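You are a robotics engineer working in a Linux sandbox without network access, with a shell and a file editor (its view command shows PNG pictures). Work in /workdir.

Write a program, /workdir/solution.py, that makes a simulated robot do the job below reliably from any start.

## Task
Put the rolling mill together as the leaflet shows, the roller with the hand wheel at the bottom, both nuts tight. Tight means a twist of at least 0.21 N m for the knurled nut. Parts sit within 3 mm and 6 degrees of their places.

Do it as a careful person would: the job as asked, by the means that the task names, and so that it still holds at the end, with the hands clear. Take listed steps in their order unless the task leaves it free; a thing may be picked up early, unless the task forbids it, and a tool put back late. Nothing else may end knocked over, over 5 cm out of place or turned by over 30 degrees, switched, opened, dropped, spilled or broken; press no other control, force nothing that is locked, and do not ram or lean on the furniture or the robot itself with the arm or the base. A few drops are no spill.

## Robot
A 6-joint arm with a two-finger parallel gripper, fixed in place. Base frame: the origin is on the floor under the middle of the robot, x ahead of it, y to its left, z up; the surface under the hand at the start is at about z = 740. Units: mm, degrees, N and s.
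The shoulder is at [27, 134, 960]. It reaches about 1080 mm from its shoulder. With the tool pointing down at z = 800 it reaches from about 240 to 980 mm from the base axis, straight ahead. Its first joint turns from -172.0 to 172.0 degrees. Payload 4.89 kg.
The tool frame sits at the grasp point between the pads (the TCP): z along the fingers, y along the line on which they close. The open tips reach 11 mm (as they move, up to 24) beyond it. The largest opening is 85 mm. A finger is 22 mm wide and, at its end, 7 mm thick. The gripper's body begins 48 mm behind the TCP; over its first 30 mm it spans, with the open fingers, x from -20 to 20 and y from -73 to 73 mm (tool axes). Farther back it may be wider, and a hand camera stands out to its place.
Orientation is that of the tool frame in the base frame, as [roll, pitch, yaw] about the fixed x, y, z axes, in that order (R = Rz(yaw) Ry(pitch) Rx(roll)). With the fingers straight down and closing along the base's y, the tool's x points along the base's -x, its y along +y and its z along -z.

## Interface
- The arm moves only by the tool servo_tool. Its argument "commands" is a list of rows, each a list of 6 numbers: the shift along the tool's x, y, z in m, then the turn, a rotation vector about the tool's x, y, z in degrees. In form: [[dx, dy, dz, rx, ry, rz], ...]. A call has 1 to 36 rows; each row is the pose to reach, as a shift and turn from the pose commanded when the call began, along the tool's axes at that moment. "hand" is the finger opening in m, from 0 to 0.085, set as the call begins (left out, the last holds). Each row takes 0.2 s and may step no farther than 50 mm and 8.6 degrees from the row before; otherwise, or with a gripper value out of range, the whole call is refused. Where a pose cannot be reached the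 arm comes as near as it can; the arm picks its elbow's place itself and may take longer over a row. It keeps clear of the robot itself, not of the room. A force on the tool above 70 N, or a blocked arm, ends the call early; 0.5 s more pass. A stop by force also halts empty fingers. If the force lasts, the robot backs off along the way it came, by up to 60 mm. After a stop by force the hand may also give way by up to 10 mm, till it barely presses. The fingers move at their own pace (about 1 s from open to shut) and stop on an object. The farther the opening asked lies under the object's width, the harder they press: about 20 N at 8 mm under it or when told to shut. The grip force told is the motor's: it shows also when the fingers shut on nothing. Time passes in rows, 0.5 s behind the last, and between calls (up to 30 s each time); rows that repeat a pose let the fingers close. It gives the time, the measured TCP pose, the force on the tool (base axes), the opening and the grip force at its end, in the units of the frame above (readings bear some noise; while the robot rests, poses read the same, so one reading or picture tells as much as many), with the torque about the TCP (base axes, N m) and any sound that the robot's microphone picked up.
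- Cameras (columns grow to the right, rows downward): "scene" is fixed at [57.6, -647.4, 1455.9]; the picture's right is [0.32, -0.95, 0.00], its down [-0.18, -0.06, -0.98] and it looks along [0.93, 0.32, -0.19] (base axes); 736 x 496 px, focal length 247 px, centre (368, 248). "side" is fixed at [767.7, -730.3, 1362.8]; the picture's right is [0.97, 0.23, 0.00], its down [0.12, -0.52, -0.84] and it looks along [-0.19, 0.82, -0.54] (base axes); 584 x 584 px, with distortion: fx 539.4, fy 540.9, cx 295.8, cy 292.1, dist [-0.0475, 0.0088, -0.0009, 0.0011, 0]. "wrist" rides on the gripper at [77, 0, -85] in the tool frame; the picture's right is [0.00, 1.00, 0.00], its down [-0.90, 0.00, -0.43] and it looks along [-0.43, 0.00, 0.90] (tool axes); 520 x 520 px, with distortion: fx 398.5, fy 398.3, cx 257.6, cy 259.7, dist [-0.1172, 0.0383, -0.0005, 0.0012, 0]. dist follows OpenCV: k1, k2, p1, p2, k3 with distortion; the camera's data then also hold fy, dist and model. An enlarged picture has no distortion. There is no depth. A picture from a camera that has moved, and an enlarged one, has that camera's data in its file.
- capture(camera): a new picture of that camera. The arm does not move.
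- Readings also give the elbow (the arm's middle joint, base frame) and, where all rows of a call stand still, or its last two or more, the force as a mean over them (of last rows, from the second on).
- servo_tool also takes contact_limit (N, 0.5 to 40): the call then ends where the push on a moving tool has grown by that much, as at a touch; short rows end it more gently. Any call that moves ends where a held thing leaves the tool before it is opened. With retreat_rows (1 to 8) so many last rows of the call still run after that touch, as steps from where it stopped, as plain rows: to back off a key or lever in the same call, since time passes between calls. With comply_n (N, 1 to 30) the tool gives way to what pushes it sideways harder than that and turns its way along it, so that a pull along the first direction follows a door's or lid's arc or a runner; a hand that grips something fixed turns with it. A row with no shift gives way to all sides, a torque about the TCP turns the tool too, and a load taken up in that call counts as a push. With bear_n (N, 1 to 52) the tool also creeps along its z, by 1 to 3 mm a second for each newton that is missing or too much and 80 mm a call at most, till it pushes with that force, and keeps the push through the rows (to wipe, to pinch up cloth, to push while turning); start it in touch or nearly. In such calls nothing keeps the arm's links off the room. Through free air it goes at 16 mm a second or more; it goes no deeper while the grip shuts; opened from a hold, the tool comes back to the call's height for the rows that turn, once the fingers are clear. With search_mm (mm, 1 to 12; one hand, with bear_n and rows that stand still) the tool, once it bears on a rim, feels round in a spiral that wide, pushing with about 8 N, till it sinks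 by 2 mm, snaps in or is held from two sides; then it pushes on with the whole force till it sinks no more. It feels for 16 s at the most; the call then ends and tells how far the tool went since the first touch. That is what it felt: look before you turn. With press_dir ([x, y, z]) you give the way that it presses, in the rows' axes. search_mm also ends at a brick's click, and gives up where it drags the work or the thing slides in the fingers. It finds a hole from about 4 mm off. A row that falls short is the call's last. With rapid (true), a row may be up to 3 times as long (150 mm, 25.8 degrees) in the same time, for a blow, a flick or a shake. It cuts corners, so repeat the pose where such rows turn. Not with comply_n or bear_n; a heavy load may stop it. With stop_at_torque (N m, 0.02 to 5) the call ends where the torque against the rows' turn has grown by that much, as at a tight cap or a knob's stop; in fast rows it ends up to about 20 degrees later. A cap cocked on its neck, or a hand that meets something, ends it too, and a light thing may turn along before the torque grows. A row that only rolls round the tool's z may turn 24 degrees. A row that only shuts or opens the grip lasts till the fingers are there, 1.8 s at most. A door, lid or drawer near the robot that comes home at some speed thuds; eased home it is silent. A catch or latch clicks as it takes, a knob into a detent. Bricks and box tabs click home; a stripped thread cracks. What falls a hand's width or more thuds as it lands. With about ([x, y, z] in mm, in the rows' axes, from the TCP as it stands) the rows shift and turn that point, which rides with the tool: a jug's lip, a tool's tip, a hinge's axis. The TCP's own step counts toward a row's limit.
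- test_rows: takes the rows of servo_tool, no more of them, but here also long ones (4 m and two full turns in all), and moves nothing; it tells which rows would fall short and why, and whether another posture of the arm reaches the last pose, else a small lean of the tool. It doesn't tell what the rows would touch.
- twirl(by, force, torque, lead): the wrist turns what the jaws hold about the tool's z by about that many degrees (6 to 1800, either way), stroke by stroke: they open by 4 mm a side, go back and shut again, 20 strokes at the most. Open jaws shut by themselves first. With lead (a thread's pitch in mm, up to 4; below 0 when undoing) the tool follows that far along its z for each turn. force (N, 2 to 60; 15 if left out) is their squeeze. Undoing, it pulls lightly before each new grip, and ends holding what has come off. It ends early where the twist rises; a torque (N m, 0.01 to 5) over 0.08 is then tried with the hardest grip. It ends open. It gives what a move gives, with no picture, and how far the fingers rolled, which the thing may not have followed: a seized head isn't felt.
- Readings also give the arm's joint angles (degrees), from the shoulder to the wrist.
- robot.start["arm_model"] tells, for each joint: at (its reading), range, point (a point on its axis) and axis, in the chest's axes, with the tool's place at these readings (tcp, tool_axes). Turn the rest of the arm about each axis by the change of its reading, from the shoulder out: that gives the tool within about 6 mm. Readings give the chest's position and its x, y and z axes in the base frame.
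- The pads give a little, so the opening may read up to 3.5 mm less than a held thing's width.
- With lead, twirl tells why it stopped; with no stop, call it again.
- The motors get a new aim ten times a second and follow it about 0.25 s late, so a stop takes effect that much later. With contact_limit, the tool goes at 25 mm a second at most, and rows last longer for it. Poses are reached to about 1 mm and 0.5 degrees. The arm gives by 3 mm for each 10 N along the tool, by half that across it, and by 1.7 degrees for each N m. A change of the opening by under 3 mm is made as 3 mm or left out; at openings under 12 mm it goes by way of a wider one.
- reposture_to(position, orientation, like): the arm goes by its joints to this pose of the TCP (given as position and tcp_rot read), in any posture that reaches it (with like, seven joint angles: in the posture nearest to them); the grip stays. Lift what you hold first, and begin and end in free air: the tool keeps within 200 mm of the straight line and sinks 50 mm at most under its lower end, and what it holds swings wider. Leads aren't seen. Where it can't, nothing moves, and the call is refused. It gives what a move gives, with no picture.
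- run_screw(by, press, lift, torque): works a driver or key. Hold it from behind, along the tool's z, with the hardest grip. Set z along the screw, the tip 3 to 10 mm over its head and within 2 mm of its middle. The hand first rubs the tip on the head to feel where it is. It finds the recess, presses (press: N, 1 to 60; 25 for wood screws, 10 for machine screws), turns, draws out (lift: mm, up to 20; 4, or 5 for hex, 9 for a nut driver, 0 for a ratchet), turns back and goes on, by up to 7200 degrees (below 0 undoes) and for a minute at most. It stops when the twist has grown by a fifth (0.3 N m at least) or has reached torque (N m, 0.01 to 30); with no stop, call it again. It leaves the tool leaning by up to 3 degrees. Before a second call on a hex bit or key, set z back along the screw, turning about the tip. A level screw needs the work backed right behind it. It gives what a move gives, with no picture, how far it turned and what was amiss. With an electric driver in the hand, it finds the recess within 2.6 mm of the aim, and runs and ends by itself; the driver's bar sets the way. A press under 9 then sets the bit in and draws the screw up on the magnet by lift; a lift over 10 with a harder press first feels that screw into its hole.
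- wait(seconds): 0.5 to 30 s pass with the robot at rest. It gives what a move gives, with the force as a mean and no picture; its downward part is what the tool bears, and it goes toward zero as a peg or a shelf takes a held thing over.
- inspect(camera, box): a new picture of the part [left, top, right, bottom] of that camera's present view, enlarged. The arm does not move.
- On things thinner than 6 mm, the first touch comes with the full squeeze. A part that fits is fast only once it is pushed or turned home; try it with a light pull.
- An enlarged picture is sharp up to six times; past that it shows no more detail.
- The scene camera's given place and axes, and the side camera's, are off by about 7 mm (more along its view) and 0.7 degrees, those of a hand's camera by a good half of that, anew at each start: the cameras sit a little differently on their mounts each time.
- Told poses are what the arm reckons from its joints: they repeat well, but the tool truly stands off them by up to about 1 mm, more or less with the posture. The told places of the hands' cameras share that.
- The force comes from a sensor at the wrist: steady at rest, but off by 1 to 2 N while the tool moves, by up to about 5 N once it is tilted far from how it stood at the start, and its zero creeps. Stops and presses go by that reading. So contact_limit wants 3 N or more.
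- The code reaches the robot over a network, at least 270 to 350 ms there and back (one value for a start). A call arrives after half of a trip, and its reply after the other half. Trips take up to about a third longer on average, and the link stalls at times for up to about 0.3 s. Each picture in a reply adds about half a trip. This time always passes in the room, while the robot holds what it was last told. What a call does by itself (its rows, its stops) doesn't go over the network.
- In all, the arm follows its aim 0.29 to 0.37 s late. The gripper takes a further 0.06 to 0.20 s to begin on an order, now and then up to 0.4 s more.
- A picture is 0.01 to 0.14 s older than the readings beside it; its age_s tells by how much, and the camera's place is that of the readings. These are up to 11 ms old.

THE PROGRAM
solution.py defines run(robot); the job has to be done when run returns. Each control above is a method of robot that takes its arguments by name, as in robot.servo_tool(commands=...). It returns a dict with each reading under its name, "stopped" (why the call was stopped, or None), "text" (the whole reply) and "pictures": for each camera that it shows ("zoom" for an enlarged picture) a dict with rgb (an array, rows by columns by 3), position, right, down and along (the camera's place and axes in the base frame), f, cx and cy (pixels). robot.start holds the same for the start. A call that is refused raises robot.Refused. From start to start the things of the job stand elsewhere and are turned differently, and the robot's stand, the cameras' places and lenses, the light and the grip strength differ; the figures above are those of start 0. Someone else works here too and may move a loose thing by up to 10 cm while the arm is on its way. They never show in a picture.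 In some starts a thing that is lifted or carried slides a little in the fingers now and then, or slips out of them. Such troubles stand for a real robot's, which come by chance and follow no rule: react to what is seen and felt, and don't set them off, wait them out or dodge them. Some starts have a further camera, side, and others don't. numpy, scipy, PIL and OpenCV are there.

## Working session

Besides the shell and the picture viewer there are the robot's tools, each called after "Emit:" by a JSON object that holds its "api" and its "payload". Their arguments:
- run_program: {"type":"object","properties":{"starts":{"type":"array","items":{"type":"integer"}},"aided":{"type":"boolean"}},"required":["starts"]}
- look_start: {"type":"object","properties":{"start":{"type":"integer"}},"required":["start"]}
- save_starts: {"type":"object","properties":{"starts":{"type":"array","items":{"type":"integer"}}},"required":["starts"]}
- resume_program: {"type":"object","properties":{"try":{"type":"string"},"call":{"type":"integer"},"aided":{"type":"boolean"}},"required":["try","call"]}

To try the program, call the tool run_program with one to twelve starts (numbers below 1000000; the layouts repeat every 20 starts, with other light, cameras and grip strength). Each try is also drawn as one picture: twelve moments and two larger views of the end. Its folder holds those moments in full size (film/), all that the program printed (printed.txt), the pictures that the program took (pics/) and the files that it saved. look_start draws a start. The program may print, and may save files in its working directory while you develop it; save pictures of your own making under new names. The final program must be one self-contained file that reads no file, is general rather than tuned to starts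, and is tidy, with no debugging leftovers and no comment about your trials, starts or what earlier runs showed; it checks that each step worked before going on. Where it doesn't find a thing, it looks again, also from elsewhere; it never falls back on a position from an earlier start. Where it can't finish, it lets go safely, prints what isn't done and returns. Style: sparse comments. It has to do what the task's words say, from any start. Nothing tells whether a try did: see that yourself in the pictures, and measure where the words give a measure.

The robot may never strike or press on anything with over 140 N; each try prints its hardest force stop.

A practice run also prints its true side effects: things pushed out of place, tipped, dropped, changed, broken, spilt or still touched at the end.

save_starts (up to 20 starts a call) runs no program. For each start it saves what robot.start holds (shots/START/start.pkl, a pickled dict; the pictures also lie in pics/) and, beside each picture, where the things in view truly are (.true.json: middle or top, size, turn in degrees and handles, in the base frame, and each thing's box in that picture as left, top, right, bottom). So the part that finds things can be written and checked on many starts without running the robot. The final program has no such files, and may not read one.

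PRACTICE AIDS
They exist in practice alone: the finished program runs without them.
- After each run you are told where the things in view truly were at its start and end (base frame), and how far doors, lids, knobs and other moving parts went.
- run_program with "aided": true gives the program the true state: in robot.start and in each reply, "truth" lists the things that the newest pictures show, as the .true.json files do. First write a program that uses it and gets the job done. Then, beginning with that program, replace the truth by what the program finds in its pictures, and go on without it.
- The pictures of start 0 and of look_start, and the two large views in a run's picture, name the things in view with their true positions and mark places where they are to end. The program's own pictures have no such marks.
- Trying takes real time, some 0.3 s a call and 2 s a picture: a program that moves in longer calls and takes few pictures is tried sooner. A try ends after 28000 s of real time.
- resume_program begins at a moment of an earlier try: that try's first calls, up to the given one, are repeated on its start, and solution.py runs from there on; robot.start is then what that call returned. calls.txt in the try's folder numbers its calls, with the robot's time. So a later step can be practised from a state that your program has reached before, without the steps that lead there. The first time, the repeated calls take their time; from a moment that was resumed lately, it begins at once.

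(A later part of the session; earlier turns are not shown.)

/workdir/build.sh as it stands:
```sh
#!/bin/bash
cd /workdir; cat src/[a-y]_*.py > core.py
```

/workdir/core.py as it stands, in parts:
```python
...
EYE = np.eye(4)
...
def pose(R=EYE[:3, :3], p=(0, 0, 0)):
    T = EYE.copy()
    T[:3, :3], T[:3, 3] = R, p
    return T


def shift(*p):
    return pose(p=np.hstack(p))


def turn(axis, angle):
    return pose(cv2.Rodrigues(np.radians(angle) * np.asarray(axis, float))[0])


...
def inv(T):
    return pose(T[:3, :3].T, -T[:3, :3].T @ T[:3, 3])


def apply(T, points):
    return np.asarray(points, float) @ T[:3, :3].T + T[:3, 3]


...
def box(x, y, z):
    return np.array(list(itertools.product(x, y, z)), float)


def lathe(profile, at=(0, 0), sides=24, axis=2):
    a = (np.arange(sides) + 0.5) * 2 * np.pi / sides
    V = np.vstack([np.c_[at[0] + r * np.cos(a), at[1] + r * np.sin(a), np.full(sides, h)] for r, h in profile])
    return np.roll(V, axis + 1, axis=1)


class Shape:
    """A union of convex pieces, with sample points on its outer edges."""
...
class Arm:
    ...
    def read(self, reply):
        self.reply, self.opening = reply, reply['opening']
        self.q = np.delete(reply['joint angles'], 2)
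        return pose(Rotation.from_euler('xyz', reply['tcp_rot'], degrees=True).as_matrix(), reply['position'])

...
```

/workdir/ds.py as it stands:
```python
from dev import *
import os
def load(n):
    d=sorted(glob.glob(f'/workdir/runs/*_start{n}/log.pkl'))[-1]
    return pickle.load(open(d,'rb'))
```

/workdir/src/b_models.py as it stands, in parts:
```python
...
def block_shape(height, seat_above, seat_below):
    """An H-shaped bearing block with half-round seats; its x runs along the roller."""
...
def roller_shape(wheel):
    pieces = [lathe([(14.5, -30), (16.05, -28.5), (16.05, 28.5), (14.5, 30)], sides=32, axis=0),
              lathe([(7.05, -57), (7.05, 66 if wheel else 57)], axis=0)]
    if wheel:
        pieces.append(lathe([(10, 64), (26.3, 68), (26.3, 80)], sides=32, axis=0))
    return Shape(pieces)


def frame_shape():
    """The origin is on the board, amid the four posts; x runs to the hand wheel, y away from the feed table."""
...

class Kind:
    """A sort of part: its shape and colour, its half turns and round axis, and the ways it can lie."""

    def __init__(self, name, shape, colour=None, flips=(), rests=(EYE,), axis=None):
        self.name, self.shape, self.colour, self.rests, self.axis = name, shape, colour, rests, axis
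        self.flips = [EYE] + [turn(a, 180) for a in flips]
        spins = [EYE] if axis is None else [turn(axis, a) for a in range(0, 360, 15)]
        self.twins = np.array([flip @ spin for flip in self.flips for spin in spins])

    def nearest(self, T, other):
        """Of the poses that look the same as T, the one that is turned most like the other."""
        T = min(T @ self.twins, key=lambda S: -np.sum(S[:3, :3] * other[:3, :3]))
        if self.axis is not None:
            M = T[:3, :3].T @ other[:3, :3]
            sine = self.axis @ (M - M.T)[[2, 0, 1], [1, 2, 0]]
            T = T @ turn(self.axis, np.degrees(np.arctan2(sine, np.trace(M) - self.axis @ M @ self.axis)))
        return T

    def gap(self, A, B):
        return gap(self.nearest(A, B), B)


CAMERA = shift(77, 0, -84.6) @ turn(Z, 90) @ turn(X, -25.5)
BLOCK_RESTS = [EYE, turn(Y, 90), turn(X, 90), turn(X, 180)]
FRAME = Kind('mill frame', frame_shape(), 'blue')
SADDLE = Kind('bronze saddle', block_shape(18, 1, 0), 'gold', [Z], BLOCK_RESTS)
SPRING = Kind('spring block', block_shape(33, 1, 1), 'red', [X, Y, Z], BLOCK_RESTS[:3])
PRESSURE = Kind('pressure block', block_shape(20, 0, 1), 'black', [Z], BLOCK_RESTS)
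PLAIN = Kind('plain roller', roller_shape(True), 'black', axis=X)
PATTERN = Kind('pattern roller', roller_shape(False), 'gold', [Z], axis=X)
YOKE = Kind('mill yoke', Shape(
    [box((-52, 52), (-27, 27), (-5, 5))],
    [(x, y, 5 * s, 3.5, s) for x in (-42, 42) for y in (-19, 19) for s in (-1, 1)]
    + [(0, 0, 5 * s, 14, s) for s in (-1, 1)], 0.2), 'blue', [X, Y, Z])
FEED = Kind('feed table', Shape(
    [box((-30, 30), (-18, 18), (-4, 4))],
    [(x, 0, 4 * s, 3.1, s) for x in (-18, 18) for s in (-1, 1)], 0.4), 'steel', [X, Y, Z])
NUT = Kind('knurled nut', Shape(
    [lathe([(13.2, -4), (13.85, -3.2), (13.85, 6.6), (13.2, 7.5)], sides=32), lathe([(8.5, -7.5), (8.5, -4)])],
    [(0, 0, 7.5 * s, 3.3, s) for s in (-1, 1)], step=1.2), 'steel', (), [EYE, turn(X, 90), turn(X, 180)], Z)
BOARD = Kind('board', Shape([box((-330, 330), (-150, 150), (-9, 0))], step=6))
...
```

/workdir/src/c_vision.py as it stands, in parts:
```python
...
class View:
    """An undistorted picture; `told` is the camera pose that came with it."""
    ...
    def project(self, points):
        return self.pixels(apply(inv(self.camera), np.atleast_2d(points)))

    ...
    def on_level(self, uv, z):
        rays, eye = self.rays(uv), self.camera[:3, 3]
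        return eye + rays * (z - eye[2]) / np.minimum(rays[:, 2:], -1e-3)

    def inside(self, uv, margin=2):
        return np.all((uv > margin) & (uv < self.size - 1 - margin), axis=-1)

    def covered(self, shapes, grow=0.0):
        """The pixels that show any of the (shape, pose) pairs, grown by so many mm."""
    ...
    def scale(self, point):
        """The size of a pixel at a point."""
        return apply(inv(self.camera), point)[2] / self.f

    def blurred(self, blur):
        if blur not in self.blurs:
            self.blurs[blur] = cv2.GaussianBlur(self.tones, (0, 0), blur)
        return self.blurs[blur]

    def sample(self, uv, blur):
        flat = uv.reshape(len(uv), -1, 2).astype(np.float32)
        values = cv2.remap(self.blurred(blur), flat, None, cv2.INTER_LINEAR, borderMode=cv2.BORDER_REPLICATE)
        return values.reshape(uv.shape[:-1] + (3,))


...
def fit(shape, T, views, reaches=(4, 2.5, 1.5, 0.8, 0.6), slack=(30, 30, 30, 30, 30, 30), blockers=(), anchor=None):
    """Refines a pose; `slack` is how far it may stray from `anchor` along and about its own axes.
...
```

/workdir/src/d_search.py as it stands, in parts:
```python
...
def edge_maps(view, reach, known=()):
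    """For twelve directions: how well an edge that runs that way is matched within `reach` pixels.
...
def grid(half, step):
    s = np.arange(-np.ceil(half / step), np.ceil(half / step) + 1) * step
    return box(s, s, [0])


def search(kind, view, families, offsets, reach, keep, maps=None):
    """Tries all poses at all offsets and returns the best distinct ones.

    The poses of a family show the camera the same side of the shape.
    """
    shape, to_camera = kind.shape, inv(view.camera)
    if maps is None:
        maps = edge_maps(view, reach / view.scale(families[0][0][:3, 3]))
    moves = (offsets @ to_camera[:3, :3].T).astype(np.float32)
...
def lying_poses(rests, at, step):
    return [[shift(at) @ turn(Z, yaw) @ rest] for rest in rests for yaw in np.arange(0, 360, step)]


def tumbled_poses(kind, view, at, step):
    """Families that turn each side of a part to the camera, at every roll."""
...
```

```bash
cd /workdir; python3 - <<'E'
s=open('src/b_models.py').read()
i=s.index('class Kind:')
s=s[:i]+'''class Kind:
    """A sort of thing: its shape and colour, its half turns and round axis, and the ways it can lie."""

    def __init__(self, name, shape, colour=None, flips=(), rests=(EYE,), axis=None, sure=0.62):
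        self.name, self.shape, self.colour, self.rests, self.axis, self.sure = name, shape, colour, rests, axis, sure
        self.small = shape.radius < 30
        spins = [EYE] if axis is None else [turn(axis, a) for a in range(0, 360, 15)]
        self.twins = np.array([flip @ spin for flip in [EYE] + [turn(a, 180) for a in flips] for spin in spins])

    def nearest(self, T, other):
        """Of the poses that look the same as T, the one that is turned most like the other."""
        T = min(T @ self.twins, key=lambda S: -np.sum(S[:3, :3] * other[:3, :3]))
        if self.axis is not None:
            M = T[:3, :3].T @ other[:3, :3]
            sine = self.axis @ (M - M.T)[[2, 0, 1], [1, 2, 0]]
            T = T @ turn(self.axis, np.degrees(np.arctan2(sine, np.trace(M) - self.axis @ M @ self.axis)))
        return T

    def gap(self, A, B):
        return gap(self.nearest(A, B), B)

    def coloured(self, hues):
        return np.all((hues > self.colour[0]) & (hues < self.colour[1]), axis=-1)


# Bounds on log(red / green) and log(green / blue), with the board's hue as zero.
BLUE, RED = ((-9, -9), (-0.35, 0)), ((0.5, -9), (9, 9))
GOLD, BLACK, STEEL = ((-0.1, 0.33), (0.5, 9)), ((-0.35, -0.7), (0.3, 0.33)), ((-0.35, -0.7), (0.3, 0.5))

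CAMERA = shift(77, 0, -84.6) @ turn(Z, 90) @ turn(X, -25.5)
BLOCK_RESTS = [EYE, turn(Y, 90), turn(X, 90), turn(X, 180)]
FRAME = Kind('mill frame', frame_shape(), BLUE)
SADDLE = Kind('bronze saddle', block_shape(18, 1, 0), GOLD, [Z], BLOCK_RESTS)
SPRING = Kind('spring block', block_shape(33, 1, 1), RED, [X, Y, Z], BLOCK_RESTS[:3])
PRESSURE = Kind('pressure block', block_shape(20, 0, 1), BLACK, [Z], BLOCK_RESTS)
PLAIN = Kind('plain roller', roller_shape(True), STEEL, axis=X, sure=0.5)
PATTERN = Kind('pattern roller', roller_shape(False), GOLD, [Z], axis=X, sure=0.55)
YOKE = Kind('yoke', Shape(
    [box((-52, 52), (-27, 27), (-5, 5))],
    [(x, y, 5 * s, 3.5, s) for x in (-42, 42) for y in (-19, 19) for s in (-1, 1)]
    + [(0, 0, 5 * s, 14, s) for s in (-1, 1)], 0.2), BLUE, [X, Y, Z])
FEED = Kind('feed table', Shape(
    [box((-30, 30), (-18, 18), (-4, 4))],
    [(x, 0, 4 * s, 3.1, s) for x in (-18, 18) for s in (-1, 1)], 0.4), STEEL, [X, Y, Z])
NUT = Kind('knurled nut', Shape(
    [lathe([(13.2, -4), (13.85, -3.2), (13.85, 6.6), (13.2, 7.5)], sides=32), lathe([(8.5, -7.5), (8.5, -4)])],
    [(0, 0, 7.5 * s, 3.3, s) for s in (-1, 1)], step=1.2), STEEL, (), [EYE, turn(X, 90), turn(X, 180)], Z, 0.55)
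BOARD = Kind('board', Shape([box((-330, 330), (-195, 105), (-9, 0))], step=6))
LEAFLET = Kind('leaflet', Shape(
    [np.array([[x, y, z] for x in (-210, 210) for y, z in ((0, 0), (135, 265), (193, 0))])], step=6), sure=0.7)
CRADLE = Kind('cradle', Shape([box((37 * s, 47 * s), (-21, 21), (-31, 2)) for s in (-1, 1)], step=3))
RISER = Kind('riser', Shape([box((-26, 26), (-14, 14), (-15, -5))], step=3))
STANDS = {PLAIN: CRADLE, PATTERN: CRADLE, YOKE: RISER, FEED: RISER}

# The leaflet's steps, with each part's place in the frame.
STEPS = [(SADDLE, (-42, 0, 39)), (SADDLE, (42, 0, 39)), (PLAIN, (0, 0, 47.6)),
         (SPRING, (-42, 0, 64.5)), (SPRING, (42, 0, 64.5)), (PATTERN, (0, 0, 80.6)),
         (PRESSURE, (-42, 0, 91)), (PRESSURE, (42, 0, 91)), (YOKE, (0, 0, 107)),
         (NUT, (-42, 19, 119.5)), (NUT, (42, -19, 119.5)), (FEED, (0, -42, 60.4))]
'''
open('src/b_models.py','w').write(s)

s=open('src/c_vision.py').read()
s=s.replace('''    def sample(self''','''    def hues(self):
        tones = np.log(self.blurred(1.0))
        return tones[..., :2] - tones[..., 1:]

    def sample(self''')
open('src/c_vision.py','w').write(s)

s=open('src/d_search.py').read()
s+='''

def best_fit(kind, view, guesses, reaches, slack, blockers=()):
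    return max((fit(kind.shape, T, [view], reaches, slack, blockers) for T in guesses), key=lambda found: found[1])


def recognise(kind, view, at, spread, blockers):
    """The best pose for a part that is seen about so many mm from a point, and how well it fits."""
    reach = 2 if kind.small else 2.5
    maps, offsets = edge_maps(view, reach / view.scale(at)), grid(spread, reach) @ view.camera[:3, :3].T
    guesses = search(kind, view, lying_poses(kind.rests, at, 10 if kind.small else 3), offsets, reach, 4, maps)
    if kind.small:
        guesses += search(kind, view, tumbled_poses(kind, view, at, 12), offsets, reach, 6, maps)
    return best_fit(kind, view, guesses, (3, 2, 1.5, 1, 1, 0.6), (12, 12, 12, 30, 30, 30), blockers)


def spots(view, level, known):
    """Places where something small stands out from its ground, the plainest first."""
    mm = view.scale(view.on_level(view.size / 2, level)[0])
    tones = np.log(view.blurred(0.7))
    d = tones - np.log(cv2.medianBlur(view.rgb, 2 * int(32 / mm) + 1).astype(np.float32) + 14)
    odd = np.abs(d.mean(2)) + 2 * np.abs(d[..., 0] - d[..., 1]) + np.abs(d[..., 1] - d[..., 2])
    busy = np.sqrt(sum(cv2.Sobel(tones, cv2.CV_32F, *way) ** 2 for way in ((1, 0), (0, 1))).sum(2)) / 3
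    odd = 0.6 * np.minimum(odd, 0.7) + 0.8 * np.minimum(busy, 0.7)
    odd[view.covered([view.hand, *known], 3)] = 0
    strength = cv2.GaussianBlur(odd, (0, 0), 8 / mm)
    centred = cv2.GaussianBlur(np.clip(strength - 0.25, 0, 0.25), (0, 0), 9 / mm)
    around = np.ones((2 * int(10 / mm) + 1,) * 2)
    strength = cv2.dilate(strength, around)
    peaks = np.argwhere((centred == cv2.dilate(centred, around)) & (centred > 0.02))
    return sorted([(strength[v, u], view.on_level([u, v], level)[0]) for v, u in peaks], key=lambda s: -s[0])


def blue_patches(view, level):
    """Where a picture shows a large blue thing within reach, the largest first."""
    hues = view.hues()
    hues -= np.median(hues, axis=(0, 1))
    blue = (hues.sum(2) < -0.85) & (hues[..., 1] < -0.4)
    _, _, stats, centres = cv2.connectedComponentsWithStats(blue.astype(np.uint8))
    places = view.on_level(centres[1:], level)
    patches = [(n * view.scale(p) ** 2, p) for n, p in zip(stats[1:, 4], places) if 300 < np.hypot(*p[:2]) < 1050]
    return [p for area, p in sorted(patches, key=lambda patch: -patch[0]) if area > 1500]
'''
s=s.replace('''def search(kind, view, families, offsets, reach, keep, maps=None):''','''def search(kind, view, families, offsets, reach, keep, maps=None):''')
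open('src/d_search.py','w').write(s)
E
./build.sh; export OMP_NUM_THREADS=1 OPENBLAS_NUM_THREADS=1; cat > t11.py <<'E'
from ds import *
import sys
M=pickle.load(open('tmp/mounts.pkl','rb')); FL={**pickle.load(open('tmp/fl100.pkl','rb')),**pickle.load(open('tmp/fl107.pkl','rb'))}
KINDS={k.name:k for k in (SADDLE,SPRING,PRESSURE,PLAIN,PATTERN,YOKE,FEED,NUT)}; KINDS['mill yoke']=YOKE
E=[];FA=[];B=[]
for n in range(100,113):
    L=load(n); F,Lf=FL[n]; known=[(FRAME.shape,F),(LEAFLET.shape,Lf)]
    for k in L['known']:
        if k['name'] in('plain roller','pattern roller','mill yoke','feed table'):
            T=shift(k['centre'])@pose(F[:3,:3])@shift(-11.5*(k['name']=='plain roller'),0,0); known.append((KINDS[k['name']].shape,T))
            if 'roller' in k['name']: known.append((CRADLE.shape,T))
    small=[k for k in L['known'] if k['name'] in KINDS and KINDS[k['name']].shape.radius<30]
    best={id(k):(0,0) for k in small}; fa=[]
    for v in L['views']:
        if v['tag']!='survey': continue
        V=View(v['pic'],M[n],v['opening']); sp=spots(V,F[2,3]+8,known)
        for s,p in sp:
            q=apply(inv(F),p)
            if not(-400<q[0]<470 and -240<q[1]<300) or not V.inside(V.project(p),20)[0]: continue
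            k=min(small,key=lambda k:np.linalg.norm(p-k['centre'])); e=np.linalg.norm(V.project(p)-V.project(k['centre']))*V.scale(p)
            if e<25: best[id(k)]=max(best[id(k)],(s,e)); E.append(e)
            elif s>0.45: fa.append(round(float(s),2))
    print(n,' '.join(f'{s:.2f}/{e:.0f}' for s,e in best.values()),fa)
print(np.percentile(E,[50,90,97,100]))
for d in sorted(glob.glob('shots/*')):
    s=pickle.load(open(d+'/start.pkl','rb')); print(d[6:],[p[:2].round().tolist() for p in blue_patches(View(s['pictures']['scene']),780)[:2]],end='; ')
E
python3 t11.py
```

```text
100 0.85/3 0.82/5 0.81/5 0.74/4 0.69/6 0.76/9 0.68/4 0.68/4 []
101 0.85/3 0.74/4 0.83/5 0.75/6 0.76/6 0.70/4 0.70/2 0.71/3 [0.5, 0.53]
102 0.83/4 0.76/4 0.83/4 0.75/5 0.75/9 0.73/4 0.80/5 0.72/4 [0.5, 0.53]
103 0.86/1 0.84/5 0.79/4 0.71/5 0.77/5 0.71/6 0.68/3 0.68/3 [0.48, 0.5]
104 0.85/5 0.78/2 0.77/9 0.81/8 0.69/7 0.72/6 0.65/6 0.68/7 [0.47, 0.46, 0.5]
105 0.79/2 0.85/3 0.80/7 0.76/10 0.75/6 0.73/3 0.67/4 0.70/6 [0.73, 0.47]
106 0.86/4 0.68/6 0.82/5 0.75/6 0.79/9 0.70/5 0.66/4 0.69/2 []
107 0.84/4 0.64/6 0.81/5 0.68/12 0.72/6 0.66/2 0.67/4 0.67/3 [0.47]
108 0.87/4 0.75/6 0.76/4 0.74/3 0.66/4 0.70/7 0.69/4 0.68/3 [0.48, 0.51]
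109 0.86/3 0.83/4 0.82/5 0.77/4 0.74/1 0.74/4 0.66/4 0.68/4 [0.47, 0.46, 0.5]
110 0.85/4 0.74/5 0.84/4 0.74/4 0.74/2 0.69/6 0.62/3 0.65/4 [0.52, 0.55]
111 0.84/4 0.67/3 0.78/1 0.72/12 0.71/8 0.73/6 0.68/3 0.66/4 [0.47]
112 0.88/4 0.76/3 0.76/3 0.75/7 0.74/9 0.76/9 0.74/5 0.71/4 [0.63, 0.46]
[ 4.63  8.8  11.81 14.02]
0 [[582.0, 54.0], [381.0, 107.0]]; 1 [[607.0, 173.0]]; 10 [[692.0, 124.0], [487.0, 179.0]]; 11 [[709.0, -15.0], [513.0, 46.0]]; 12 [[696.0, 61.0], [503.0, 108.0]]; 13 [[616.0, 11.0], [422.0, 74.0]]; 14 [[684.0, 29.0], [483.0, 89.0]]; 15 [[705.0, 42.0], [499.0, 103.0]]; 16 [[600.0, 114.0], [401.0, 168.0]]; 17 [[678.0, 54.0], [473.0, 113.0]]; 18 [[696.0, -4.0]]; 19 [[592.0, 161.0], [385.0, 219.0]]; 2 [[647.0, -90.0], [529.0, 114.0]]; 3 [[634.0, 136.0]]; 4 [[604.0, 169.0], [388.0, 228.0]]; 5 [[694.0, 44.0]]; 6 [[779.0, 15.0], [571.0, 78.0]]; 7 [[489.0, -525.0], [380.0, -325.0]]; 8 [[664.0, 89.0], [455.0, 149.0]]; 9 [[642.0, 46.0]]; 
```

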